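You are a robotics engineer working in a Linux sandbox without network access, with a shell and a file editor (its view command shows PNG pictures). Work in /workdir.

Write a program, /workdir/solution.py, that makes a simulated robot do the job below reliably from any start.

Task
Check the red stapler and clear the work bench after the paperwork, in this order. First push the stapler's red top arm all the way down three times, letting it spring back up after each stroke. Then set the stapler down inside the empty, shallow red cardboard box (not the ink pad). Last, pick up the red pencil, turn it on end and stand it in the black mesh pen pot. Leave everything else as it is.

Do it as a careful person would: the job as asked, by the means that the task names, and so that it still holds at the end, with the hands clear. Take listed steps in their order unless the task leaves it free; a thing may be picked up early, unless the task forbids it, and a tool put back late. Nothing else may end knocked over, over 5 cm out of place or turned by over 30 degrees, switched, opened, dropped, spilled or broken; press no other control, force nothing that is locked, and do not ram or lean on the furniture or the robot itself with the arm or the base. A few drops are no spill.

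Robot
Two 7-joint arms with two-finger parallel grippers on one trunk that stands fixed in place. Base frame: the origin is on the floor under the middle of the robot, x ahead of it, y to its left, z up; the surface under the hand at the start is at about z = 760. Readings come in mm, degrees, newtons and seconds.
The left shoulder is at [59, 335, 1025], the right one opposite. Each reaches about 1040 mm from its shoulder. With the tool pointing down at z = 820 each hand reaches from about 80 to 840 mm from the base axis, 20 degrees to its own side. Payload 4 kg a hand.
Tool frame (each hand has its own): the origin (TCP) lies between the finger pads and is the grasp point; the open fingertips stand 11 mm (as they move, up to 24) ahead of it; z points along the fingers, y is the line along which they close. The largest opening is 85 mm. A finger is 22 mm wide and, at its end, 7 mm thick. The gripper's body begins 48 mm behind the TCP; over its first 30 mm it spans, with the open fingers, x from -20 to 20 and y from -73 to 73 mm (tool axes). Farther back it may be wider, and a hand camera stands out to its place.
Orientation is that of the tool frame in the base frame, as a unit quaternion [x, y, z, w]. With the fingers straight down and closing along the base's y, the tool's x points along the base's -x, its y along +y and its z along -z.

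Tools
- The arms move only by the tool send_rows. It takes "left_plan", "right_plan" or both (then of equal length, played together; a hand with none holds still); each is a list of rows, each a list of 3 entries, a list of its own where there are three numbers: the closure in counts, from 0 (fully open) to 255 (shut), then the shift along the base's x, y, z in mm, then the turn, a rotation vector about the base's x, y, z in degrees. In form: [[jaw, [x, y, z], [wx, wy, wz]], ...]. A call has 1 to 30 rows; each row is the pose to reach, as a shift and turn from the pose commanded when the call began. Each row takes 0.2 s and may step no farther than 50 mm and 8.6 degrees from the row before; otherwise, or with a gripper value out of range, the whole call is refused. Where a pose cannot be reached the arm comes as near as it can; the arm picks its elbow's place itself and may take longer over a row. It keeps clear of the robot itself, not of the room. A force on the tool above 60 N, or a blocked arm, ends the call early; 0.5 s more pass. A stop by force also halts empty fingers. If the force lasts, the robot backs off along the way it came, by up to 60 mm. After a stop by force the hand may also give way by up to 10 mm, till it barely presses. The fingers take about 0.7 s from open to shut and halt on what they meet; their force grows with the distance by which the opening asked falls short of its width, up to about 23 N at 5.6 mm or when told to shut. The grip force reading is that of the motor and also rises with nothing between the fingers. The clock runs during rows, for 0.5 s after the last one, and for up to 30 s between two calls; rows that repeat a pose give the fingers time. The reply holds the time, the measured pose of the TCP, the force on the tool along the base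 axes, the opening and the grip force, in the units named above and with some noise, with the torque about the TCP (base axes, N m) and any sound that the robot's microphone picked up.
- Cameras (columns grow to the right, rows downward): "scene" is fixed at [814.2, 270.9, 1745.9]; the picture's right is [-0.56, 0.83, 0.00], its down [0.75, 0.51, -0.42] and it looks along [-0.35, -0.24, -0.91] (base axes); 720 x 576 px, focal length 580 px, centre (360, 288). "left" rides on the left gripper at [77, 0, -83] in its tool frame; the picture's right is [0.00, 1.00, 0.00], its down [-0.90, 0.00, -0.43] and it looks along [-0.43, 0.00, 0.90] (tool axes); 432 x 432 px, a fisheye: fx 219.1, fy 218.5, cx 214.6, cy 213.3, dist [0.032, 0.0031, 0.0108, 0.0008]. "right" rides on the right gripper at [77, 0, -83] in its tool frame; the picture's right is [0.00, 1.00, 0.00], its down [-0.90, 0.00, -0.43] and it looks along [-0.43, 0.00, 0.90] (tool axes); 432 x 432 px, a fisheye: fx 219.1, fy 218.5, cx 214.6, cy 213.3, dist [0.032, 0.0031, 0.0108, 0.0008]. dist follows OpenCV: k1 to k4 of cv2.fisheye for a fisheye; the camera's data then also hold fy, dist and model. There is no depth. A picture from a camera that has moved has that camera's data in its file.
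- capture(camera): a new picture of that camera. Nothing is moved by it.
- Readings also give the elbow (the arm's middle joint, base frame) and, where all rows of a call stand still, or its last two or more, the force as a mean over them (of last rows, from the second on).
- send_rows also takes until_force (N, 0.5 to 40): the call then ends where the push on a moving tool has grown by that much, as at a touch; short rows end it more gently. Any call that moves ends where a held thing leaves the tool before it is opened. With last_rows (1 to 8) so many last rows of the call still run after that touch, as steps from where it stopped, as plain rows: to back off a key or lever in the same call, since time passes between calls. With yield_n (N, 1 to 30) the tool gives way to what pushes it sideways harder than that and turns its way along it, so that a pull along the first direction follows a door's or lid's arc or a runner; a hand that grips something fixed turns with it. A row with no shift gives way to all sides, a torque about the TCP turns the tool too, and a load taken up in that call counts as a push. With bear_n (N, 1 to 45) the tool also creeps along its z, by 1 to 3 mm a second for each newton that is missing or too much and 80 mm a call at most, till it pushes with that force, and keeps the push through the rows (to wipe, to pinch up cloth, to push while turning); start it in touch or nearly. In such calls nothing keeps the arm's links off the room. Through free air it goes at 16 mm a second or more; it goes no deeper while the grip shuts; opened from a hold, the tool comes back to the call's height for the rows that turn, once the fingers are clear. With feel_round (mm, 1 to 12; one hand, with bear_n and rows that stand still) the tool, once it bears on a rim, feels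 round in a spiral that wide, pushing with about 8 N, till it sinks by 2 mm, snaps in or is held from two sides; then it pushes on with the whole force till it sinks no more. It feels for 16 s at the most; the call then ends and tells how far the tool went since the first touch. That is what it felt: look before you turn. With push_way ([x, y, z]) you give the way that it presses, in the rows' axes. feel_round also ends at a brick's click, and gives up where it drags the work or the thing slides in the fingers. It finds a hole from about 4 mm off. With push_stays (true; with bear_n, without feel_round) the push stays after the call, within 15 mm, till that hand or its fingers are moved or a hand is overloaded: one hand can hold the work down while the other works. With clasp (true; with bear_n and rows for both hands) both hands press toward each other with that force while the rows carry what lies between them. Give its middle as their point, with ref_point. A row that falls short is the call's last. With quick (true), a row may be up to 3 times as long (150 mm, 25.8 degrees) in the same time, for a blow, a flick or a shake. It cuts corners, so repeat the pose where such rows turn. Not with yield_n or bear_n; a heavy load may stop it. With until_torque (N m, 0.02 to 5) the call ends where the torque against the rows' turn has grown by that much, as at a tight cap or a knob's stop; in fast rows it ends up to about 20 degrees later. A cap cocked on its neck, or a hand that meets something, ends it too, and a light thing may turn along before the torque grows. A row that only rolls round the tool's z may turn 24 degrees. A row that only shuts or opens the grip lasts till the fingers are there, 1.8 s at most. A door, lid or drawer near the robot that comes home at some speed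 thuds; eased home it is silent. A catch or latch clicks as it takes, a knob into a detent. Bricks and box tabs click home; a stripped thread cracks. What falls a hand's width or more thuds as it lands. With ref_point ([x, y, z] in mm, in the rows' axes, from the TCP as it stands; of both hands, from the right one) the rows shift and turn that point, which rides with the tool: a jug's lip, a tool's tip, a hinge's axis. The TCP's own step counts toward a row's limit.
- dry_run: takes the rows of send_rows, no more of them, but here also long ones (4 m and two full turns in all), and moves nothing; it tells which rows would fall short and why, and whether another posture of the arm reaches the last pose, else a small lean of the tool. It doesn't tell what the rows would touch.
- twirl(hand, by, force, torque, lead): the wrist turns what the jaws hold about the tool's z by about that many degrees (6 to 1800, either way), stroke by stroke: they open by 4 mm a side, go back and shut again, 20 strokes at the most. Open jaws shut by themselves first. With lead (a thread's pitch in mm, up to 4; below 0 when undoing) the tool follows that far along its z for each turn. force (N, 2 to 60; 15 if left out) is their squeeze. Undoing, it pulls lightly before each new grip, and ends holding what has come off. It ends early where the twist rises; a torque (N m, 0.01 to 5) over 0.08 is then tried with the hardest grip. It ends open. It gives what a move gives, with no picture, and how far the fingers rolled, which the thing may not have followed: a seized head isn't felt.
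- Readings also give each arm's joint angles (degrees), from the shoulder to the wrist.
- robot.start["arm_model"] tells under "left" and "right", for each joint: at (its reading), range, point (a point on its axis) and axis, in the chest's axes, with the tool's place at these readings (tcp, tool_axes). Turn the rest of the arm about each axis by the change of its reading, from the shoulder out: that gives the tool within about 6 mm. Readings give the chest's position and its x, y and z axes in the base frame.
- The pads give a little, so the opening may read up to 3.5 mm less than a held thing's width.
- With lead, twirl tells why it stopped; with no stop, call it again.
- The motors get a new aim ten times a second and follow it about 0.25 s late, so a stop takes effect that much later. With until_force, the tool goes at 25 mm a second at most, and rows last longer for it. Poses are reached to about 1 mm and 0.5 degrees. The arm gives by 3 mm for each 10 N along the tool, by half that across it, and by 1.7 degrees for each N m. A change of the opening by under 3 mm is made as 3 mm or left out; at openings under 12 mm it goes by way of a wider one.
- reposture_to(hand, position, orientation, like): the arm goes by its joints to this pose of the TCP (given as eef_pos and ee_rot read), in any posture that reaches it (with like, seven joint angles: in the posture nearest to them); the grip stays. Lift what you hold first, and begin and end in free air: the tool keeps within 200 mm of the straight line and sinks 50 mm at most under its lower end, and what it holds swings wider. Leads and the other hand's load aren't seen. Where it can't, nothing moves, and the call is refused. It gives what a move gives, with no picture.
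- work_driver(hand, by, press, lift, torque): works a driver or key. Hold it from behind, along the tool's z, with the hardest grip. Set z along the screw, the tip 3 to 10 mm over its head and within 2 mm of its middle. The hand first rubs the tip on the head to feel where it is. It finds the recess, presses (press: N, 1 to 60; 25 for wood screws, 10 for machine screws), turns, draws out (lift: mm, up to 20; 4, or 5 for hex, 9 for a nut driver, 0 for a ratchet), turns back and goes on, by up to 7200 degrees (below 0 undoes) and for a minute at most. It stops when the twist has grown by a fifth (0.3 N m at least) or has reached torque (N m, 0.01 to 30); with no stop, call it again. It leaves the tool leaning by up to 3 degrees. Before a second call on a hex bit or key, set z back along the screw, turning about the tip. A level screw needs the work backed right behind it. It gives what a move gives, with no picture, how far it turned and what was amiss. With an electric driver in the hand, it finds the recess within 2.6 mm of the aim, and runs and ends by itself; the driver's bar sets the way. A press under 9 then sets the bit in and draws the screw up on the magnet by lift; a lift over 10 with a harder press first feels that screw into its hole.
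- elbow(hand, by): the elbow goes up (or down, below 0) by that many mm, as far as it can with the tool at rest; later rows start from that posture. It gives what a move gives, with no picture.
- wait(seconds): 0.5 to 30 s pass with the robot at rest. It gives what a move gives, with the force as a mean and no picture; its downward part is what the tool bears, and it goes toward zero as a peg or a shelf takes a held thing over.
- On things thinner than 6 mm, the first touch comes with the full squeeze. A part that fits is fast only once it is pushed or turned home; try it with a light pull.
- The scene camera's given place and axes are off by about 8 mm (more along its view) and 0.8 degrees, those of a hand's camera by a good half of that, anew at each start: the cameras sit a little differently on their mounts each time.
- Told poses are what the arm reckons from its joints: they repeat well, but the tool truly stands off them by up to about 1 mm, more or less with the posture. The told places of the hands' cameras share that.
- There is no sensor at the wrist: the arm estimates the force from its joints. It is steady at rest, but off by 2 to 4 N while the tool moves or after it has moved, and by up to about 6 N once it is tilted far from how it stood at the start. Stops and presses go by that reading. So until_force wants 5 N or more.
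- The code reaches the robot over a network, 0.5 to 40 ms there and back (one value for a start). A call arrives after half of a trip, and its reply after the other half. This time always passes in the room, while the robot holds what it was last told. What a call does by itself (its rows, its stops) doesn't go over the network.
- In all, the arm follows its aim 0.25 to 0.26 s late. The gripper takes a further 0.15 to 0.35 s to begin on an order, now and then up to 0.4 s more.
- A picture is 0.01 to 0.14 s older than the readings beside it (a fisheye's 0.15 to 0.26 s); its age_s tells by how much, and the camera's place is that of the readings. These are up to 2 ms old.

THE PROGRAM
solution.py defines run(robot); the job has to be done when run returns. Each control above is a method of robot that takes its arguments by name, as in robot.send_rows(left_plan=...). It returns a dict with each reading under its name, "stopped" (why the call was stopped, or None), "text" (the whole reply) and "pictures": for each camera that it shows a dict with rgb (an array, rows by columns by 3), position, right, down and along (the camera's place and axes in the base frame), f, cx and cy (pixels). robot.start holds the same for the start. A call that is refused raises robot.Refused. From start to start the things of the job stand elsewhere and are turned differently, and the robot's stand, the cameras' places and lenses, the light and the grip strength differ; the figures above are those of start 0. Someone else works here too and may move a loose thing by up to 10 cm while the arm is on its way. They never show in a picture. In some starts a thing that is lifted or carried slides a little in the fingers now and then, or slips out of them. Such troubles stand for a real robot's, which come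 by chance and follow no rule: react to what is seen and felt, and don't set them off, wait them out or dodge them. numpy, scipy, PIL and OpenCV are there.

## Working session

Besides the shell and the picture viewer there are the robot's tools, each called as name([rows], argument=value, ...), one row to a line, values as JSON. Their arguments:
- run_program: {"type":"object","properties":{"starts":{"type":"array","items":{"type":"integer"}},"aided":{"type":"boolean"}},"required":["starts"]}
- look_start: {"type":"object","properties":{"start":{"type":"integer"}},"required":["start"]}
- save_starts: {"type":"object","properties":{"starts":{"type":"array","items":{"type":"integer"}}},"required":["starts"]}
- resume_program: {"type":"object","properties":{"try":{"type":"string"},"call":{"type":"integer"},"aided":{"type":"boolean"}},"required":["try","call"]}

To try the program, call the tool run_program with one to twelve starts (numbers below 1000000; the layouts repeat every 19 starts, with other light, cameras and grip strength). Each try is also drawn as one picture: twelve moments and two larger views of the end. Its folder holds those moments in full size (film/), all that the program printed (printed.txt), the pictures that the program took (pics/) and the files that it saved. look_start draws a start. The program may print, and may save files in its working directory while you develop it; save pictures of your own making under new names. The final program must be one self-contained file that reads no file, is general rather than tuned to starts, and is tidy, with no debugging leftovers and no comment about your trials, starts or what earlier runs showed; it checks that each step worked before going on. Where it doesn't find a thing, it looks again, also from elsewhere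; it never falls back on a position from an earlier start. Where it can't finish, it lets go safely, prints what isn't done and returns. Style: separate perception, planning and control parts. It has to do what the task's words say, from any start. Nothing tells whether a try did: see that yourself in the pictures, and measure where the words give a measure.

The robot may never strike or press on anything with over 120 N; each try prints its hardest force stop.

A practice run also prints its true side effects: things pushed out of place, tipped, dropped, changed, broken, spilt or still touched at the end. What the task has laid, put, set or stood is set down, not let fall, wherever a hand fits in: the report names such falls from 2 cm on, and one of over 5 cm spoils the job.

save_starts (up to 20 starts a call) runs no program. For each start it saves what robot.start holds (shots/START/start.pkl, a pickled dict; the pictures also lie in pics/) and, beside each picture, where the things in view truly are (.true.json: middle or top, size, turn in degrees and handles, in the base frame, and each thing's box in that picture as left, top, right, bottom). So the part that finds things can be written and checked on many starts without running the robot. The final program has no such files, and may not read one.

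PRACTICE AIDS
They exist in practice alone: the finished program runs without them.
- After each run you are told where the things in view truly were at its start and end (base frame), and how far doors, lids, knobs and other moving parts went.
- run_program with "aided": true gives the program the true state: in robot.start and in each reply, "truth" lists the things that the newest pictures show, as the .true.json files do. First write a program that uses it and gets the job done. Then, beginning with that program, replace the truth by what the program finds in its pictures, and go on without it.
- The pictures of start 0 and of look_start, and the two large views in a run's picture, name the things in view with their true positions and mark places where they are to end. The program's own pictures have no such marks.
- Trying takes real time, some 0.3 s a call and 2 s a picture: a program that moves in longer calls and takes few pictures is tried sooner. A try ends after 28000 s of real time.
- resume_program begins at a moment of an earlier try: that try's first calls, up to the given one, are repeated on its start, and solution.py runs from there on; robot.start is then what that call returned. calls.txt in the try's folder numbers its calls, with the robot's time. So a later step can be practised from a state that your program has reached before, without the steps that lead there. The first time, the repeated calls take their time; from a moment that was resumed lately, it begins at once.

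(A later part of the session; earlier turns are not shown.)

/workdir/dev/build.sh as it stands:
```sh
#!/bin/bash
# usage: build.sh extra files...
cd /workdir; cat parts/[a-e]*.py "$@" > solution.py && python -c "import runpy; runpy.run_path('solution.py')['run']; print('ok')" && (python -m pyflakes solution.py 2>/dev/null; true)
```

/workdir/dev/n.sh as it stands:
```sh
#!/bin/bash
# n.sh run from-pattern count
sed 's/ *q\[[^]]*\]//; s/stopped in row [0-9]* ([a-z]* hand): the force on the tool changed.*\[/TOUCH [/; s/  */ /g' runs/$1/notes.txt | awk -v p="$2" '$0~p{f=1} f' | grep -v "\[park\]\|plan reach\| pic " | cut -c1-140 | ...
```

View /workdir/runs/013_start23/film.png

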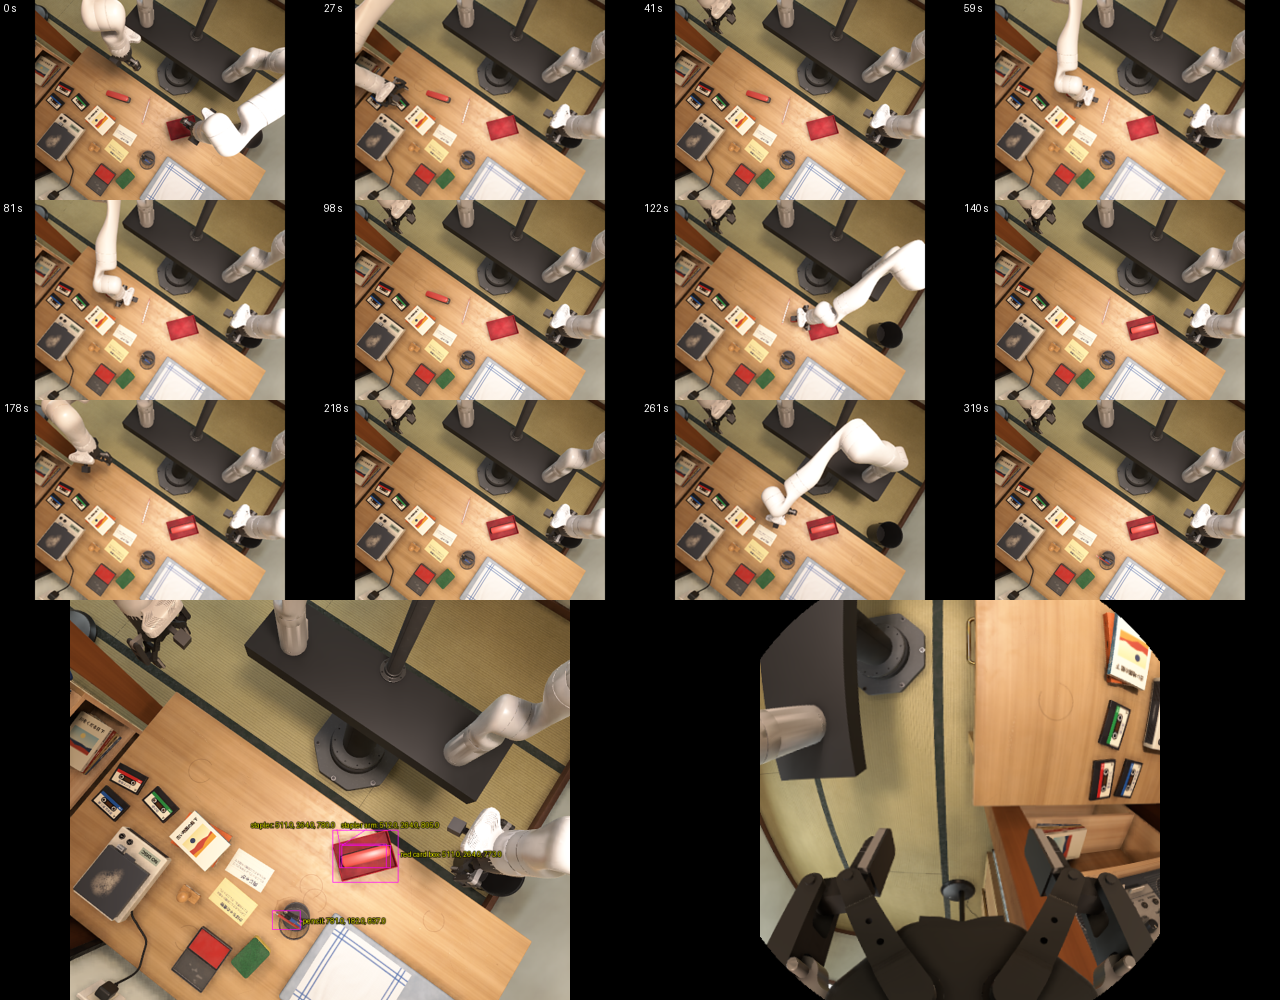

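```bash
cd /workdir; dev/build.sh dev/wrap.py; awk 'length>120{print FILENAME": "FNR}' parts/*.py
```

```text
ok
```

run_program(starts=[33,34,40,41,42,43,46,47,50,51,54,57], aided=true)

```text
start 33: the program ran to its end; ended at 279 s after 169 calls; force stops 0; side effects: none; picture: runs/014_start33/film.png
truly, at the start (base frame, mm): stapler arm middle [695.0, -188.0, 801.0], turned to -0.0 degrees (shut 0.0, open 9.0); stapler middle [696.0, -188.0, 776.0], turned 165.0 degrees; red box top [636.0, 283.0, 764.0], turned -106.0 degrees; pencil middle [599.0, -333.0, 764.0], turned 25.0 degrees; pen pot top [870.0, 150.0, 764.0], turned -90.0 degrees; red card box middle [636.0, 283.0, 773.0], turned -106.0 degrees
truly, at the end (base frame, mm): stapler arm middle [635.0, 283.0, 805.0], turned to -0.0 degrees (shut 0.0, open 9.0); stapler middle [636.0, 283.0, 780.0], turned 164.0 degrees; pencil middle [902.0, 153.0, 850.0], turned -165.0 degrees; pen pot top [870.0, 150.0, 764.0], turned -90.0 degrees; red card box middle [636.0, 283.0, 773.0], turned -106.0 degrees
truly, parts that move: stapler arm turns from 0 (shut) to 9 (open) degrees: -0 at the start, -0 to 9 on the way, -0 at the end; left bench drawer slides from 0 (shut) to 320 (open) mm: 0 at the start, 0 to 0 on the way, 0 at the end; right bench drawer slides from 0 (shut) to 320 (open) mm: 0 at the start, 0 to 0 on the way, 0 at the end; disc player play key slides from 0 (shut) to 2 (open) mm: -0 at the start, -0 to -0 on the way, -0 at the end; disc player skip key slides from 0 (shut) to 2 (open) mm: -0 at the start, -0 to -0 on the way, -0 at the end; disc player open catch slides from 0 (shut) to 6 (open) mm: -0 at the start, -0 to -0 on the way, -0 at the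 end
The job is done.

start 34: the program ran to its end; ended at 328 s after 210 calls; force stops 0; side effects: none; picture: runs/014_start34/film.png
truly, at the start (base frame, mm): stapler arm middle [623.0, -219.0, 801.0], turned to -0.0 degrees (shut 0.0, open 9.0); stapler middle [624.0, -218.0, 776.0], turned -119.0 degrees; red box top [555.0, 413.0, 764.0], turned -139.0 degrees; pencil middle [470.0, -81.0, 764.0], turned -114.0 degrees; pen pot top [770.0, 200.0, 764.0], turned -90.0 degrees; new paperback middle [758.0, -158.0, 782.0], turned -97.0 degrees; paperback book middle [755.0, -160.0, 768.0], turned -84.0 degrees; cassette middle [745.0, -330.0, 764.0], turned -100.0 degrees; pen middle [758.0, 196.0, 825.0], turned -100.0 degrees; right bench drawer middle [639.0, -165.0, 645.0], slid to 0.0 (shut 0.0, open 320.0); red card box middle [555.0, 413.0, 773.0], turned -139.0 degrees; recipe card middle [745.0, 10.0, 761.0], turned -86.0 degrees; pen middle [775.0, 192.0, 824.0], turned -104.0 degrees; pen pot middle [770.0, 200.0, 809.0], turned -90.0 degrees; cassette middle [740.0, -460.0, 764.0], turned -82.0 degrees
truly, at the end (base frame, mm): stapler arm middle [557.0, 412.0, 805.0], turned to -0.0 degrees (shut 0.0, open 9.0); stapler middle [556.0, 413.0, 780.0], turned -49.0 degrees; pencil middle [801.0, 205.0, 850.0], turned -154.0 degrees; pen pot top [770.0, 200.0, 764.0], turned -90.0 degrees; red card box middle [555.0, 413.0, 773.0], turned -139.0 degrees
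truly, parts that move: stapler arm turns from 0 (shut) to 9 (open) degrees: -0 at the start, -0 to 9 on the way, -0 at the end; right bench drawer slides from 0 (shut) to 320 (open) mm: 0 at the start, 0 to 0 on the way, 0 at the end; left bench drawer slides from 0 (shut) to 320 (open) mm: 0 at the start, 0 to 0 on the way, 0 at the end; disc player play key slides from 0 (shut) to 2 (open) mm: -0 at the start, -0 to -0 on the way, -0 at the end; disc player skip key slides from 0 (shut) to 2 (open) mm: -0 at the start, -0 to -0 on the way, -0 at the end; disc player open catch slides from 0 (shut) to 6 (open) mm: -0 at the start, -0 to -0 on the way, -0 at the end; disc player lid turns from 0 (shut) to 100 (open) degrees: 0.1 at the start, 0.1 to 0.1 on the way, 0.1 at the end
Trying to set the stapler in the box: the stapler is not where it was.
Trying to set the stapler in the box: the stapler has slid down in the fingers.
Trying to stand the pencil in the pot: stopped in row 7 (right hand): the held thing left the tool; the commanded pose is now the measured one.
The job is done.

start 40: the program ran to its end; ended at 229 s after 134 calls; force stops 0; side effects: none; picture: runs/014_start40/film.png
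truly, at the start (base frame, mm): stapler arm middle [639.0, -136.0, 801.0], turned to -0.0 degrees (shut 0.0, open 9.0); stapler middle [638.0, -137.0, 776.0], turned 65.0 degrees; red box top [555.0, 212.0, 764.0], turned -89.0 degrees; pencil middle [533.0, -184.0, 764.0], turned 63.0 degrees; pen pot top [820.0, 200.0, 764.0], turned -90.0 degrees; red card box middle [555.0, 212.0, 773.0], turned -89.0 degrees; new paperback middle [808.0, -158.0, 782.0], turned -97.0 degrees; cassette middle [795.0, -330.0, 764.0], turned -100.0 degrees; paperback book middle [805.0, -160.0, 768.0], turned -84.0 degrees; right bench drawer middle [689.0, -165.0, 645.0], slid to 0.0 (shut 0.0, open 320.0); pen middle [808.0, 196.0, 825.0], turned -100.0 degrees; cassette middle [790.0, -460.0, 764.0], turned -82.0 degrees
truly, at the end (base frame, mm): stapler arm middle [558.0, 212.0, 805.0], turned to -0.0 degrees (shut 0.0, open 9.0); stapler middle [557.0, 212.0, 780.0], turned 1.0 degrees; pencil middle [850.0, 207.0, 849.0], turned -150.0 degrees; pen pot top [820.0, 200.0, 764.0], turned -90.0 degrees; red card box middle [556.0, 213.0, 773.0], turned -89.0 degrees
truly, parts that move: stapler arm turns from 0 (shut) to 9 (open) degrees: -0 at the start, -0 to 9 on the way, -0 at the end; right bench drawer slides from 0 (shut) to 320 (open) mm: 0 at the start, 0 to 0 on the way, 0 at the end; left bench drawer slides from 0 (shut) to 320 (open) mm: 0 at the start, 0 to 0 on the way, 0 at the end; disc player play key slides from 0 (shut) to 2 (open) mm: -0 at the start, -0 to -0 on the way, -0 at the end; disc player skip key slides from 0 (shut) to 2 (open) mm: -0 at the start, -0 to -0 on the way, -0 at the end; disc player open catch slides from 0 (shut) to 6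 (open) mm: -0 at the start, -0 to -0 on the way, -0 at the end
The job is done.

start 41: the program ran to its end; ended at 326 s after 225 calls; force stops 0; side effects: none; picture: runs/014_start41/film.png
truly, at the start (base frame, mm): stapler arm middle [630.0, 15.0, 801.0], turned to -0.0 degrees (shut 0.0, open 9.0); stapler middle [631.0, 16.0, 776.0], turned -143.0 degrees; red box top [579.0, 244.0, 764.0], turned -5.0 degrees; pencil middle [596.0, -266.0, 764.0], turned -47.0 degrees; pen pot top [870.0, 150.0, 764.0], turned -90.0 degrees; red card box middle [579.0, 244.0, 773.0], turned -5.0 degrees; new paperback middle [858.0, -208.0, 782.0], turned -97.0 degrees; paperback book middle [855.0, -210.0, 768.0], turned -84.0 degrees; recipe card middle [845.0, -40.0, 761.0], turned -86.0 degrees; right bench drawer middle [739.0, -215.0, 645.0], slid to 0.0 (shut 0.0, open 320.0); pen middle [858.0, 146.0, 825.0], turned -100.0 degrees
truly, at the end (base frame, mm): stapler arm middle [580.0, 242.0, 805.0], turned to -0.0 degrees (shut 0.0, open 9.0); stapler middle [580.0, 243.0, 780.0], turned -94.0 degrees; pencil middle [902.0, 151.0, 850.0], turned -169.0 degrees; pen pot top [870.0, 150.0, 764.0], turned -90.0 degrees; red card box middle [580.0, 243.0, 773.0], turned -5.0 degrees
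truly, parts that move: stapler arm turns from 0 (shut) to 9 (open) degrees: -0 at the start, -0 to 9 on the way, -0 at the end; right bench drawer slides from 0 (shut) to 320 (open) mm: 0 at the start, 0 to 0 on the way, 0 at the end; left bench drawer slides from 0 (shut) to 320 (open) mm: 0 at the start, 0 to 0 on the way, 0 at the end; disc player play key slides from 0 (shut) to 2 (open) mm: -0 at the start, -0 to -0 on the way, -0 at the end; disc player skip key slides from 0 (shut) to 2 (open) mm: -0 at the start, -0 to -0 on the way, -0 at the end; disc player open catch slides from 0 (shut) to 6 (open) mm: -0 at the start, -0 to -0 on the way, -0 at the end
Trying to set the stapler in the box: the stapler does not come to stand on its goal.
Trying to set the stapler in the box: the stapler has slid down in the fingers.
The job is done.

start 42: the program ran to its end; ended at 242 s after 149 calls; force stops 0; side effects: none; picture: runs/014_start42/film.png
truly, at the start (base frame, mm): stapler arm middle [583.0, -159.0, 801.0], turned to -0.0 degrees (shut 0.0, open 9.0); stapler middle [583.0, -158.0, 776.0], turned -73.0 degrees; red box top [511.0, 264.0, 764.0], turned -130.0 degrees; pencil middle [553.0, 27.0, 764.0], turned -161.0 degrees; pen pot top [770.0, 200.0, 764.0], turned -90.0 degrees; red card box middle [511.0, 264.0, 773.0], turned -130.0 degrees; pen middle [758.0, 196.0, 825.0], turned -100.0 degrees; pen middle [775.0, 192.0, 824.0], turned -104.0 degrees; pen pot middle [770.0, 200.0, 809.0], turned -90.0 degrees
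truly, at the end (base frame, mm): stapler arm middle [511.0, 262.0, 805.0], turned to -0.0 degrees (shut 0.0, open 9.0); stapler middle [510.0, 263.0, 780.0], turned -40.0 degrees; pencil middle [804.0, 199.0, 849.0], turned 155.0 degrees; pen pot top [772.0, 200.0, 764.0], turned -89.0 degrees; red card box middle [511.0, 264.0, 773.0], turned -130.0 degrees
truly, parts that move: stapler arm turns from 0 (shut) to 9 (open) degrees: -0 at the start, -0 to 9 on the way, -0 at the end; left bench drawer slides from 0 (shut) to 320 (open) mm: 0 at the start, 0 to 0 on the way, 0 at the end; right bench drawer slides from 0 (shut) to 320 (open) mm: 0 at the start, 0 to 0 on the way, 0 at the end; disc player play key slides from 0 (shut) to 2 (open) mm: -0 at the start, -0 to -0 on the way, -0 at the end; disc player skip key slides from 0 (shut) to 2 (open) mm: -0 at the start, -0 to -0 on the way, -0 at the end; disc player open catch slides from 0 (shut) to 6 (open) mm: -0 at the start, -0 to -0 on the way, -0 at the end; disc player lid turns from 0 (shut) to 100 (open) degrees: 0.1 at the start, 0.1 to 0.1 on the way, 0.1 at the end
Trying to set the stapler in the box: the stapler has slid down in the fingers.
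The job is done.

start 43: the program ran to its end; ended at 278 s after 166 calls; force stops 0; side effects: none; picture: runs/014_start43/film.png
truly, at the start (base frame, mm): stapler arm middle [707.0, 45.0, 801.0], turned to -0.0 degrees (shut 0.0, open 9.0); stapler middle [706.0, 45.0, 776.0], turned -1.0 degrees; red box top [626.0, 283.0, 764.0], turned 161.0 degrees; pencil middle [582.0, -67.0, 764.0], turned 116.0 degrees; pen pot top [870.0, 150.0, 764.0], turned -90.0 degrees; red card box middle [626.0, 283.0, 773.0], turned 161.0 degrees; pen middle [858.0, 146.0, 825.0], turned -100.0 degrees
truly, at the end (base frame, mm): stapler arm middle [628.0, 286.0, 805.0], turned to -0.0 degrees (shut 0.0, open 9.0); stapler middle [627.0, 285.0, 780.0], turned 70.0 degrees; pencil middle [903.0, 152.0, 850.0], turned -166.0 degrees; pen pot top [872.0, 150.0, 764.0], turned -89.0 degrees; red card box middle [626.0, 283.0, 773.0], turned 161.0 degrees
truly, parts that move: stapler arm turns from 0 (shut) to 9 (open) degrees: -0 at the start, -0 to 9 on the way, -0 at the end; left bench drawer slides from 0 (shut) to 320 (open) mm: 0 at the start, 0 to 0 on the way, 0 at the end; right bench drawer slides from 0 (shut) to 320 (open) mm: 0 at the start, 0 to 0 on the way, 0 at the end; disc player play key slides from 0 (shut) to 2 (open) mm: -0 at the start, -0 to -0 on the way, -0 at the end; disc player skip key slides from 0 (shut) to 2 (open) mm: -0 at the start, -0 to -0 on the way, -0 at the end; disc player open catch slides from 0 (shut) to 6 (open) mm: -0 at the start, -0 to -0 on the way, -0 at the end
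Trying to set the stapler in the box: the stapler has slid down in the fingers.
Trying to stand the pencil in the pot: stopped in row 3 (right hand): the held thing left the tool; the commanded pose is now the measured one.
The job is done.

start 46: the program ran to its end; ended at 221 s after 136 calls; force stops 0; side effects: none; picture: runs/014_start46/film.png
truly, at the start (base frame, mm): stapler arm middle [608.0, -129.0, 801.0], turned to -0.0 degrees (shut 0.0, open 9.0); stapler middle [607.0, -128.0, 776.0], turned -39.0 degrees; red box top [614.0, 234.0, 764.0], turned -15.0 degrees; pencil middle [711.0, -249.0, 764.0], turned 101.0 degrees; pen pot top [820.0, 150.0, 764.0], turned -90.0 degrees; red card box middle [614.0, 234.0, 773.0], turned -15.0 degrees; pen middle [808.0, 146.0, 825.0], turned -100.0 degrees; pen middle [825.0, 142.0, 824.0], turned -104.0 degrees; pen pot middle [820.0, 150.0, 809.0], turned -90.0 degrees; new paperback middle [808.0, -208.0, 782.0], turned -97.0 degrees; paperback book middle [805.0, -210.0, 768.0], turned -84.0 degrees; recipe card middle [795.0, -40.0, 761.0], turned -86.0 degrees; cassette middle [795.0, -380.0, 764.0], turned -100.0 degrees; right bench drawer middle [689.0, -215.0, 645.0], slid to 0.0 (shut 0.0, open 320.0)
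truly, at the end (base frame, mm): stapler arm middle [615.0, 236.0, 805.0], turned to -0.0 degrees (shut 0.0, open 9.0); stapler middle [615.0, 235.0, 780.0], turned 75.0 degrees; pencil middle [852.0, 153.0, 850.0], turned -165.0 degrees; pen pot top [821.0, 150.0, 764.0], turned -90.0 degrees; red card box middle [614.0, 234.0, 773.0], turned -15.0 degrees
truly, parts that move: stapler arm turns from 0 (shut) to 9 (open) degrees: -0 at the start, -0 to 9 on the way, -0 at the end; right bench drawer slides from 0 (shut) to 320 (open) mm: 0 at the start, 0 to 0 on the way, 0 at the end; left bench drawer slides from 0 (shut) to 320 (open) mm: 0 at the start, 0 to 0 on the way, 0 at the end; disc player play key slides from 0 (shut) to 2 (open) mm: -0 at the start, -0 to -0 on the way, -0 at the end; disc player skip key slides from 0 (shut) to 2 (open) mm: -0 at the start, -0 to -0 on the way, -0 at the end; disc player open catch slides from 0 (shut) to 6 (open) mm: -0 at the start, -0 to -0 on the way, -0 at the end; disc player lid turns from 0 (shut) to 100 (open) degrees: 0.1 at the start, 0.1 to 0.1 on the way, 0.1 at the end; iron heat dial turns from 0 (shut) to 270 (open) degrees: 0 at the start, 0 to 0 on the way, 0 at the end
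The job is done.

start 47: the program ran to its end; ended at 225 s after 142 calls; force stops 0; side effects: none; picture: runs/014_start47/film.png
truly, at the start (base frame, mm): stapler arm middle [647.0, -245.0, 801.0], turned to -0.0 degrees (shut 0.0, open 9.0); stapler middle [648.0, -244.0, 776.0], turned -148.0 degrees; red box top [570.0, 309.0, 764.0], turned -31.0 degrees; pencil middle [664.0, -57.0, 764.0], turned 164.0 degrees; pen pot top [820.0, 150.0, 764.0], turned -90.0 degrees; red card box middle [570.0, 309.0, 773.0], turned -31.0 degrees; pen middle [808.0, 146.0, 825.0], turned -100.0 degrees; pen middle [825.0, 142.0, 824.0], turned -104.0 degrees; pen pot middle [820.0, 150.0, 809.0], turned -90.0 degrees
truly, at the end (base frame, mm): stapler arm middle [570.0, 310.0, 805.0], turned to -0.0 degrees (shut 0.0, open 9.0); stapler middle [571.0, 311.0, 780.0], turned -121.0 degrees; pencil middle [828.0, 171.0, 838.0], turned 124.0 degrees; pen pot top [824.0, 150.0, 764.0], turned -88.0 degrees; red card box middle [570.0, 309.0, 773.0], turned -31.0 degrees
truly, parts that move: stapler arm turns from 0 (shut) to 9 (open) degrees: -0 at the start, -0 to 9 on the way, -0 at the end; left bench drawer slides from 0 (shut) to 320 (open) mm: 0 at the start, 0 to 0 on the way, 0 at the end; right bench drawer slides from 0 (shut) to 320 (open) mm: 0 at the start, 0 to 0 on the way, 0 at the end; disc player play key slides from 0 (shut) to 2 (open) mm: -0 at the start, -0 to -0 on the way, -0 at the end; disc player skip key slides from 0 (shut) to 2 (open) mm: -0 at the start, -0 to -0 on the way, -0 at the end; disc player open catch slides from 0 (shut) to 6 (open) mm: -0 at the start, -0 to -0 on the way, -0 at the end
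The job is done.

start 50: the program ran to its end; ended at 235 s after 146 calls; force stops 0; side effects: none; picture: runs/014_start50/film.png
truly, at the start (base frame, mm): stapler arm middle [598.0, -335.0, 801.0], turned to -0.0 degrees (shut 0.0, open 9.0); stapler middle [598.0, -336.0, 776.0], turned 68.0 degrees; red box top [542.0, 79.0, 764.0], turned -7.0 degrees; pencil middle [588.0, -178.0, 764.0], turned -10.0 degrees; pen pot top [820.0, 100.0, 764.0], turned -90.0 degrees; red card box middle [542.0, 79.0, 773.0], turned -7.0 degrees; new paperback middle [808.0, -258.0, 782.0], turned -97.0 degrees; cassette middle [795.0, -430.0, 764.0], turned -100.0 degrees; paperback book middle [805.0, -260.0, 768.0], turned -84.0 degrees; right bench drawer middle [689.0, -265.0, 645.0], slid to 0.0 (shut 0.0, open 320.0)
truly, at the end (base frame, mm): stapler arm middle [541.0, 84.0, 805.0], turned to -0.0 degrees (shut 0.0, open 9.0); stapler middle [541.0, 82.0, 780.0], turned 83.0 degrees; pencil middle [853.0, 105.0, 849.0], turned -169.0 degrees; pen pot top [822.0, 100.0, 764.0], turned -90.0 degrees
truly, parts that move: stapler arm turns from 0 (shut) to 9 (open) degrees: -0 at the start, -0 to 9 on the way, -0 at the end; right bench drawer slides from 0 (shut) to 320 (open) mm: 0 at the start, 0 to 0 on the way, 0 at the end; left bench drawer slides from 0 (shut) to 320 (open) mm: 0 at the start, 0 to 0 on the way, 0 at the end; disc player play key slides from 0 (shut) to 2 (open) mm: -0 at the start, -0 to -0 on the way, -0 at the end; disc player skip key slides from 0 (shut) to 2 (open) mm: -0 at the start, -0 to -0 on the way, -0 at the end; disc player open catch slides from 0 (shut) to 6 (open) mm: -0 at the start, -0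 to -0 on the way, -0 at the end
Trying to press the stapler three times: the stapler is not where it was.
The job is done.

start 51: the program ran to its end; ended at 280 s after 172 calls; force stops 0; side effects: none; picture: runs/014_start51/film.png
truly, at the start (base frame, mm): stapler arm middle [574.0, -371.0, 801.0], turned to -0.0 degrees (shut 0.0, open 9.0); stapler middle [575.0, -370.0, 776.0], turned -160.0 degrees; red box top [636.0, 72.0, 764.0], turned -98.0 degrees; pencil middle [508.0, 42.0, 764.0], turned -84.0 degrees; pen pot top [820.0, 100.0, 764.0], turned -90.0 degrees; red card box middle [636.0, 72.0, 773.0], turned -98.0 degrees
truly, at the end (base frame, mm): stapler arm middle [634.0, 72.0, 805.0], turned to -0.0 degrees (shut 0.0, open 9.0); stapler middle [635.0, 71.0, 780.0], turned 172.0 degrees; pencil middle [853.0, 101.0, 849.0], turned -166.0 degrees; pen pot top [821.0, 100.0, 764.0], turned -90.0 degrees
truly, parts that move: stapler arm turns from 0 (shut) to 9 (open) degrees: -0 at the start, -0 to 9 on the way, -0 at the end; left bench drawer slides from 0 (shut) to 320 (open) mm: 0 at the start, 0 to 0 on the way, 0 at the end; iron heat dial turns from 0 (shut) to 270 (open) degrees: 0 at the start, 0 to 0 on the way, 0 at the end; right bench drawer slides from 0 (shut) to 320 (open) mm: 0 at the start, 0 to 0 on the way, 0 at the end; disc player play key slides from 0 (shut) to 2 (open) mm: -0 at the start, -0 to -0 on the way, -0 at the end; disc player skip key slides from 0 (shut) to 2 (open) mm: -0 at the start, -0 to -0 on the way, -0 at the end; disc player open catch slides from 0 (shut) to 6 (open) mm: -0 at the start, -0 to -0 on the way, -0 at the end; disc player lid turns from 0 (shut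) to 100 (open) degrees: 0.1 at the start, 0.1 to 0.1 on the way, 0.1 at the end
Trying to set the stapler in the box: the stapler has slid down in the fingers.
Trying to set the stapler in the box: the fingers met something beside the stapler.
Trying to set the stapler in the box: the stapler has slid down in the fingers.
The job is done.

start 54: the program ran to its end; ended at 270 s after 160 calls; force stops 0; side effects: none; picture: runs/014_start54/film.png
truly, at the start (base frame, mm): stapler arm middle [665.0, 124.0, 801.0], turned to -0.0 degrees (shut 0.0, open 9.0); stapler middle [666.0, 125.0, 776.0], turned -136.0 degrees; red box top [601.0, 295.0, 764.0], turned 178.0 degrees; pencil middle [704.0, -212.0, 764.0], turned 94.0 degrees; pen pot top [820.0, 150.0, 764.0], turned -90.0 degrees; red card box middle [601.0, 295.0, 773.0], turned 178.0 degrees; pen middle [808.0, 146.0, 825.0], turned -100.0 degrees; pen middle [825.0, 142.0, 824.0], turned -104.0 degrees
truly, at the end (base frame, mm): stapler arm middle [601.0, 293.0, 805.0], turned to -0.0 degrees (shut 0.0, open 9.0); stapler middle [601.0, 295.0, 780.0], turned -92.0 degrees; pencil middle [852.0, 152.0, 850.0], turned -167.0 degrees; pen pot top [821.0, 150.0, 764.0], turned -90.0 degrees; red card box middle [601.0, 295.0, 773.0], turned 178.0 degrees
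truly, parts that move: stapler arm turns from 0 (shut) to 9 (open) degrees: -0 at the start, -0 to 9 on the way, -0 at the end; left bench drawer slides from 0 (shut) to 320 (open) mm: 0 at the start, 0 to 0 on the way, 0 at the end; right bench drawer slides from 0 (shut) to 320 (open) mm: 0 at the start, 0 to 0 on the way, 0 at the end; disc player play key slides from 0 (shut) to 2 (open) mm: -0 at the start, -0 to -0 on the way, -0 at the end; disc player skip key slides from 0 (shut) to 2 (open) mm: -0 at the start, -0 to -0 on the way, -0 at the end; disc player open catch slides from 0 (shut) to 6 (open) mm: -0 at the start, -0 to -0 on the way, -0 at the end; disc player lid turns from 0 (shut) to 100 (open) degrees: 0.1 at the start, 0.1 to 0.1 on the way, 0.1 at the end
Trying to press the stapler three times: the stapler's arm is not under the fingers.
Trying to stand the pencil in the pot: stopped in row 3 (right hand): the held thing left the tool; the commanded pose is now the measured one.
The job is done.

start 57: the program ran to its end; ended at 330 s after 202 calls; force stops 0; side effects: none; picture: runs/014_start57/film.png
truly, at the start (base frame, mm): stapler arm middle [536.0, -260.0, 801.0], turned to -0.0 degrees (shut 0.0, open 9.0); stapler middle [537.0, -259.0, 776.0], turned -152.0 degrees; red box top [606.0, 310.0, 764.0], turned -45.0 degrees; pencil middle [572.0, -4.0, 764.0], turned 126.0 degrees; pen pot top [820.0, 150.0, 764.0], turned -90.0 degrees; red card box middle [606.0, 310.0, 773.0], turned -45.0 degrees; pen middle [808.0, 146.0, 825.0], turned -100.0 degrees; pen middle [825.0, 142.0, 824.0], turned -104.0 degrees; pen pot middle [820.0, 150.0, 809.0], turned -90.0 degrees; recipe card middle [795.0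, -40.0, 761.0], turned -86.0 degrees
truly, at the end (base frame, mm): stapler arm middle [607.0, 311.0, 805.0], turned to -0.0 degrees (shut 0.0, open 9.0); stapler middle [606.0, 310.0, 780.0], turned 45.0 degrees; pencil middle [854.0, 153.0, 850.0], turned -170.0 degrees; pen pot top [822.0, 150.0, 764.0], turned -90.0 degrees; red card box middle [606.0, 310.0, 773.0], turned -45.0 degrees
truly, parts that move: stapler arm turns from 0 (shut) to 9 (open) degrees: -0 at the start, -0 to 9 on the way, -0 at the end; left bench drawer slides from 0 (shut) to 320 (open) mm: 0 at the start, 0 to 0 on the way, 0 at the end; right bench drawer slides from 0 (shut) to 320 (open) mm: 0 at the start, 0 to 0 on the way, 0 at the end; disc player play key slides from 0 (shut) to 2 (open) mm: -0 at the start, -0 to -0 on the way, -0 at the end; disc player skip key slides from 0 (shut) to 2 (open) mm: -0 at the start, -0 to -0 on the way, -0 at the end; disc player open catch slides from 0 (shut) to 6 (open) mm: -0 at the start, -0 to -0 on the way, -0 at the end
Trying to press the stapler three times: the stapler's arm is not under the fingers.
Trying to set the stapler in the box: the stapler has slid down in the fingers.
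Trying to stand the pencil in the pot: the pencil slipped out.
Trying to stand the pencil in the pot: stopped in row 1 (right hand): the held thing left the tool; the commanded pose is now the measured one.
The job is done.
```

```bash
cd /workdir && cat dev/build.sh && dev/build.sh && wc solution.py && ls runs | tail -20 && dev/n.sh 014_start41 'plan carry_stapler' 90
```

```text
#!/bin/bash
# usage: build.sh extra files...
cd /workdir; cat parts/[a-e]*.py "$@" > solution.py && python -c "import runpy; runpy.run_path('solution.py')['run']; print('ok')" && (python -m pyflakes solution.py 2>/dev/null; true)
ok
 1548  8448 75670 solution.py
013_start26
013_start28
013_start29
013_start30
013_start33
013_start34
013_start36
013_start39
014_start33
014_start34
014_start40
014_start41
014_start42
014_start43
014_start46
014_start47
014_start50
014_start51
014_start54
014_start57
 plan carry_stapler left 0.2
#77 115.3 l 2 [629.8 28.2 825.4] F[ 0. -1.2 -1.6] op 38.0 [move_stapler]
#78 116.2 l 2 [623.2 58.1 824.1] F[ 1.2 -1. -1.6] op 38.0 [move_stapler]
#79 117.3 l 2 [615.3 88.7 825.3] F[ 0.7 -0.5 -0.5] op 38.0 [move_stapler]
#80 118.3 l 2 [607.9 120.2 824.5] F[ 1.3 -1.7 0.1] op 34.8 [move_stapler]
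 held stapler 0.96 at [608.5 123.8 794.3] yaw 59 ERR [3. 2.4 2.3 0.2] tilt 2 moved [ 3.1 0.9 -3.3] pitch 5.9
 plan carry_stapler left 0.1
#82 119.4 l 2 [606.1 137. 829.5] F[ 2.1 -1.2 -1.5] op 35.9 [move_stapler]
#83 120.3 l 2 [598.4 168.4 827.3] F[ 0.6 -0.8 -0.8] op 35.9 [move_stapler]
#84 121.2 l 2 [591.5 196.9 829. ] F[ 0.3 -1. -1.1] op 35.9 [move_stapler]
#85 122.2 l 2 [583.6 227.7 828.6] F[ 0. -1. -2.6] op 35.9 [move_stapler]
#86 123.1 l 2 [579.1 241.3 827.4] F[ 0.3 -1.1 -2.2] op 35.9 [move_stapler]
#87 123.8 l 1 [580.8 242.9 829.1] F[ 1.6 -1.3 -2. ] op 35.9 [move_stapler]
 held stapler 0.78 at [580. 244. 802.2] yaw 85 ERR [2. 0.2 4.2 0.5] tilt 7 moved [ 0.8 -0.4 3.5] pitch -0.1
 keep red card box 0.96 at [579.3 244.5 757.3] yaw 85 ERR [ 0.6 -0.2 0. 0.2]
 plan carry_stapler left 0.0
#89 124.8 l 2 [579.8 242.8 825.1] F[ 0.7 -1.3 -0.7] op 35.9 [move_stapler]
#90 125.7 l 2 [579.9 244.1 824.3] F[ 0.8 -1.3 -0.8] op 35.9 [move_stapler]
#91 127.6 l 4g [579.7 243.2 802.6] F[ 0.6 -1.8 -0.1] op 35.9 TOUCH [move_stapler]
 held stapler 0.93 at [579.1 244.9 776.9] yaw 85 ERR [ 2.9 0.2 5.9 -0.1] tilt 6 moved [ 0.5 -0.1 1.3] pitch 0.3
 keep red card box 0.96 at [577.9 243.8 757. ] yaw 85 ERR [-0.3 1.1 0. 0.2]
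 plan carry_stapler left 0.0
#93 128.6 l 2 [579.6 243.8 824.1] F[ 1.2 -2.3 -0.6] op 35.9 [move_stapler]
#94 129.5 l 2 [579.5 242.1 823.1] F[ 1.3 -1.4 -0.7] op 35.9 [move_stapler]
#95 130.2 l 1 [578. 242.3 823.5] F[ 1.6 -2.1 -0.7] op 35.9 [move_stapler]
#96 132.1 l 4g [578.5 242. 802.6] F[ 0.3 -1. -1. ] op 35.9 TOUCH [move_stapler]
 held stapler 0.94 at [577.9 243.7 777.2] yaw 86 ERR [ 2.8 -0.7 6.2 -0.4] tilt 6 moved [ 0. -0.1 0.3] pitch 0.3
 keep red card box 0.95 at [577.9 243.4 757. ] yaw 85 ERR [-0.7 1. 0. 0.2]
 plan carry_stapler left 0.0
#98 133.1 l 2 [577.5 242.1 822.9] F[ 1.4 -1.2 -1.1] op 35.9 [move_stapler]
#99 134.0 l 2 [579.3 241.4 823.2] F[ 1.2 -0.5 -1.8] op 35.9 [move_stapler]
#100 134.7 l 1 [578.6 242.7 823.8] F[ 1.4 -0.4 -1.5] op 35.9 [move_stapler]
#101 136.4 l 4g [578.6 242.3 802.7] F[ 1.4 -1.9 0.2] op 35.9 TOUCH [move_stapler]
 held stapler 0.94 at [577.9 244. 777.5] yaw 85 ERR [2.9 0.3 6.5 0.1] tilt 6 moved [-0. -0.2 0.2] pitch 0.1
 keep red card box 0.95 at [578.1 243.3 756.9] yaw 85 ERR [-0.8 0.8 0. 0.2]
 plan carry_stapler left 0.0
#103 137.5 l 2 [578.7 242.5 823.8] F[ 1.7 -1.3 -1.9] op 35.9 [move_stapler]
#104 138.4 l 2 [578. 241.9 822.9] F[ 1.8 -1.9 -1.6] op 35.9 [move_stapler]
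#105 139.1 l 1 [579.8 241.6 823.4] F[ 0.5 -2.1 -2.2] op 35.9 [move_stapler]
#106 140.9 l 4g [579.6 241.2 802. ] F[ 0.3 -0.8 0.3] op 35.9 TOUCH [move_stapler]
 held stapler 0.93 at [579.2 243. 776.6] yaw 85 ERR [2. 0. 5.6 0. ] tilt 5 moved [-0. -0.1 -0.3] pitch 0.6
 keep red card box 0.94 at [578.2 243.3 756.6] yaw 85 ERR [0.2 0.8 0. 0.2]
 plan carry_stapler left 0.0
#108 142.1 l 2 [579.3 241.7 823.7] F[ 1.3 -1.3 -1.8] op 35.9 [move_stapler]
#109 143.0 l 2 [578.4 241.4 822.7] F[ 1.2 -1.6 -1.3] op 35.9 [move_stapler]
#110 143.9 l 1 [579.4 242.2 823.5] F[ 1.4 -0.7 -1.7] op 35.9 [move_stapler]
#111 145.8 l 4g [579.2 242.1 802.1] F[ 1.5 -0.5 0.7] op 35.9 TOUCH [move_stapler]
 held stapler 0.93 at [578.6 244. 776.7] yaw 85 ERR [ 3.1 -0.3 5.7 0. ] tilt 6 moved [0.1 0. 0. ] pitch 0.6
 keep red card box 0.95 at [578.3 243.2 756.7] yaw 85 ERR [0.1 0.8 0. 0.2]
PRINT Trying to set the stapler in the box: the stapler does not come to stand on its goal.
#113 146.7 l 2 [577.8 241.4 821.9] F[ 1.3 -0.9 -1.8] op 35.9 [clear_hands]
#114 147.7 l 2 [579.5 241.5 824.1] F[ 1.4 -0.7 -0.7] op 35.9 [clear_hands]
#115 148.6 l 2 [579.5 241.3 802.1] F[ 1.3 -1.8 -0.7] op 35.9 [clear_hands]
#116 149.5 l 2 [578.6 241.7 823. ] F[ 2.2 0.2 -1.8] op 35.9 [clear_hands]
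#117 150.4 l 2 [578.1 243.2 823.9] F[ 2. 0.3 -1. ] op 35.9 [clear_hands]
#118 151.3 l 2 [578.8 241.9 802.8] F[ 0.8 -1.3 -0.7] op 35.9 [clear_hands]
#119 152.4 l 2 [578.9 241.8 822.7] F[ 1.7 -1.2 -1.7] op 35.9 [clear_hands]
#120 153.4 l 2 [577.9 241.7 823.1] F[ 2.2 -1. -1. ] op 35.9 [clear_hands]
#121 154.3 l 2 [578.4 240.8 802.6] F[ 0.9 -1. -0.9] op 35.9 [clear_hands]
#122 155.2 l 2 [579.5 243.5 823.4] F[ 1.3 -0.1 -1.9] op 35.9 [clear_hands]
#123 156.1 l 2 [579.8 243.6 823.4] F[ 1.6 -0.1 -1.5] op 35.9 [clear_hands]
#124 157.0 l 2 [579.2 243.2 803. ] F[ 1.3 -0.4 -1.7] op 35.9 [clear_hands]
#125 158.0 l 2 [581.3 243.2 825.5] F[ 1.3 -0.9 -0.9] op 35.9 [clear_hands]
#126 158.9 l 2 [580.6 243. 824.3] F[ 1. -1. -1.1] op 35.9 [clear_hands]
#127 159.8 l 2 [578.8 241. 827.2] F[ 1. -2.5 -0.4] op 35.9 [clear_hands]
#128 160.7 l 2 [583.4 228. 828.3] F[ 1. -0.7 -1.5] op 35.9 [clear_hands]
#129 161.8 l 2 [591.9 196. 829.7] F[ 0.5 -0.9 -1.6] op 35.9 [clear_hands]
#130 162.7 l 2 [598.3 169.4 826.6] F[ 0.4 -1.1 -2.5] op 35.9 [clear_hands]
#131 163.6 l 2 [602.1 151.9 829.2] F[ 1.1 -1.4 -0.8] op 35.9 [clear_hands]
#132 164.5 l 2 [605.9 137.4 828.7] F[ 2. -1.5 -1.2] op 35.9 [clear_hands]
#133 165.5 l 2 [608.2 120.1 824.9] F[ 1.4 -0.3 -1.3] op 35.9 [clear_hands]
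#134 166.5 l 2 [611.6 105.2 824.2] F[ 1.7 -0.4 -0.6] op 35.9 [clear_hands]
#135 167.4 l 2 [618.5 72.5 825.5] F[ 1.5 -0.5 -1.5] op 35.5 [clear_hands]
#136 168.5 l 2 [623.5 58.5 824.2] F[ 1.4 -0.9 -1.1] op 35.5 [clear_hands]
#137 169.5 l 2 [630.8 28.2 825.6] F[ 1. -1.9 -1.2] op 35.5 [clear_hands]
#138 170.4 l 2 [633. 12.5 824.2] F[ 1.7 -1.3 -2.2] op 35.5 [clear_hands]
#139 171.3 l 2 [633.4 12.1 823.6] F[ 2.1 -1.9 -1.9] op 35.5 [clear_hands]
#140 172.0 l 1 [634.3 13. 823.9] F[ 1.2 -1.5 -1.7] op 35.5 [clear_hands]
#141 174.3 l 4g [634.8 12.8 791.5] F[1. 0.3 0.4] op 35.9 TOUCH [clear_hands]
#142 175.6 l 2 [633.7 11.9 791.4] F[ 0.4 -0.7 1.8] op 58.0 [let_go]
 keep stapler 0.96 at [634.8 13.3 760. ] yaw 36 ERR [0. 0.4 0. 0.4]
 keep red card box 0.92 at [578.8 241.6 760.3] yaw 85 ERR [-1.4 0. 0. 0.1]
 keep pen pot 0.95 at [868.9 149.8 760. ] yaw 0 ERR [ 0.2 -1.1 0. 0. ]
 keep pencil 0.94 at [ 592.1 -259.9 764. ] yaw -47 ERR [-0.6 1.3 0. -0. ]
 plan move_stapler left 0.6
#147 188.2 l 16 [635. 14. 900.] F[ 1. -0.8 0.6] op 85.1 [approach]
 keep stapler 0.95 at [634.1 12.9 760. ] yaw 36 ERR [-0.8 0.4 0. 0.2]
 plan move_stapler left 0.3
#149 190.0 l 2 [634.9 14. 900. ] F[ 1. -0.8 0.5] op 61.9 [pick_stapler]
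#150 191.3 l 4 [634.3 12.6 852.4] F[ 1.7 -1.5 1. ] op 61.9 [pick_stapler]
```

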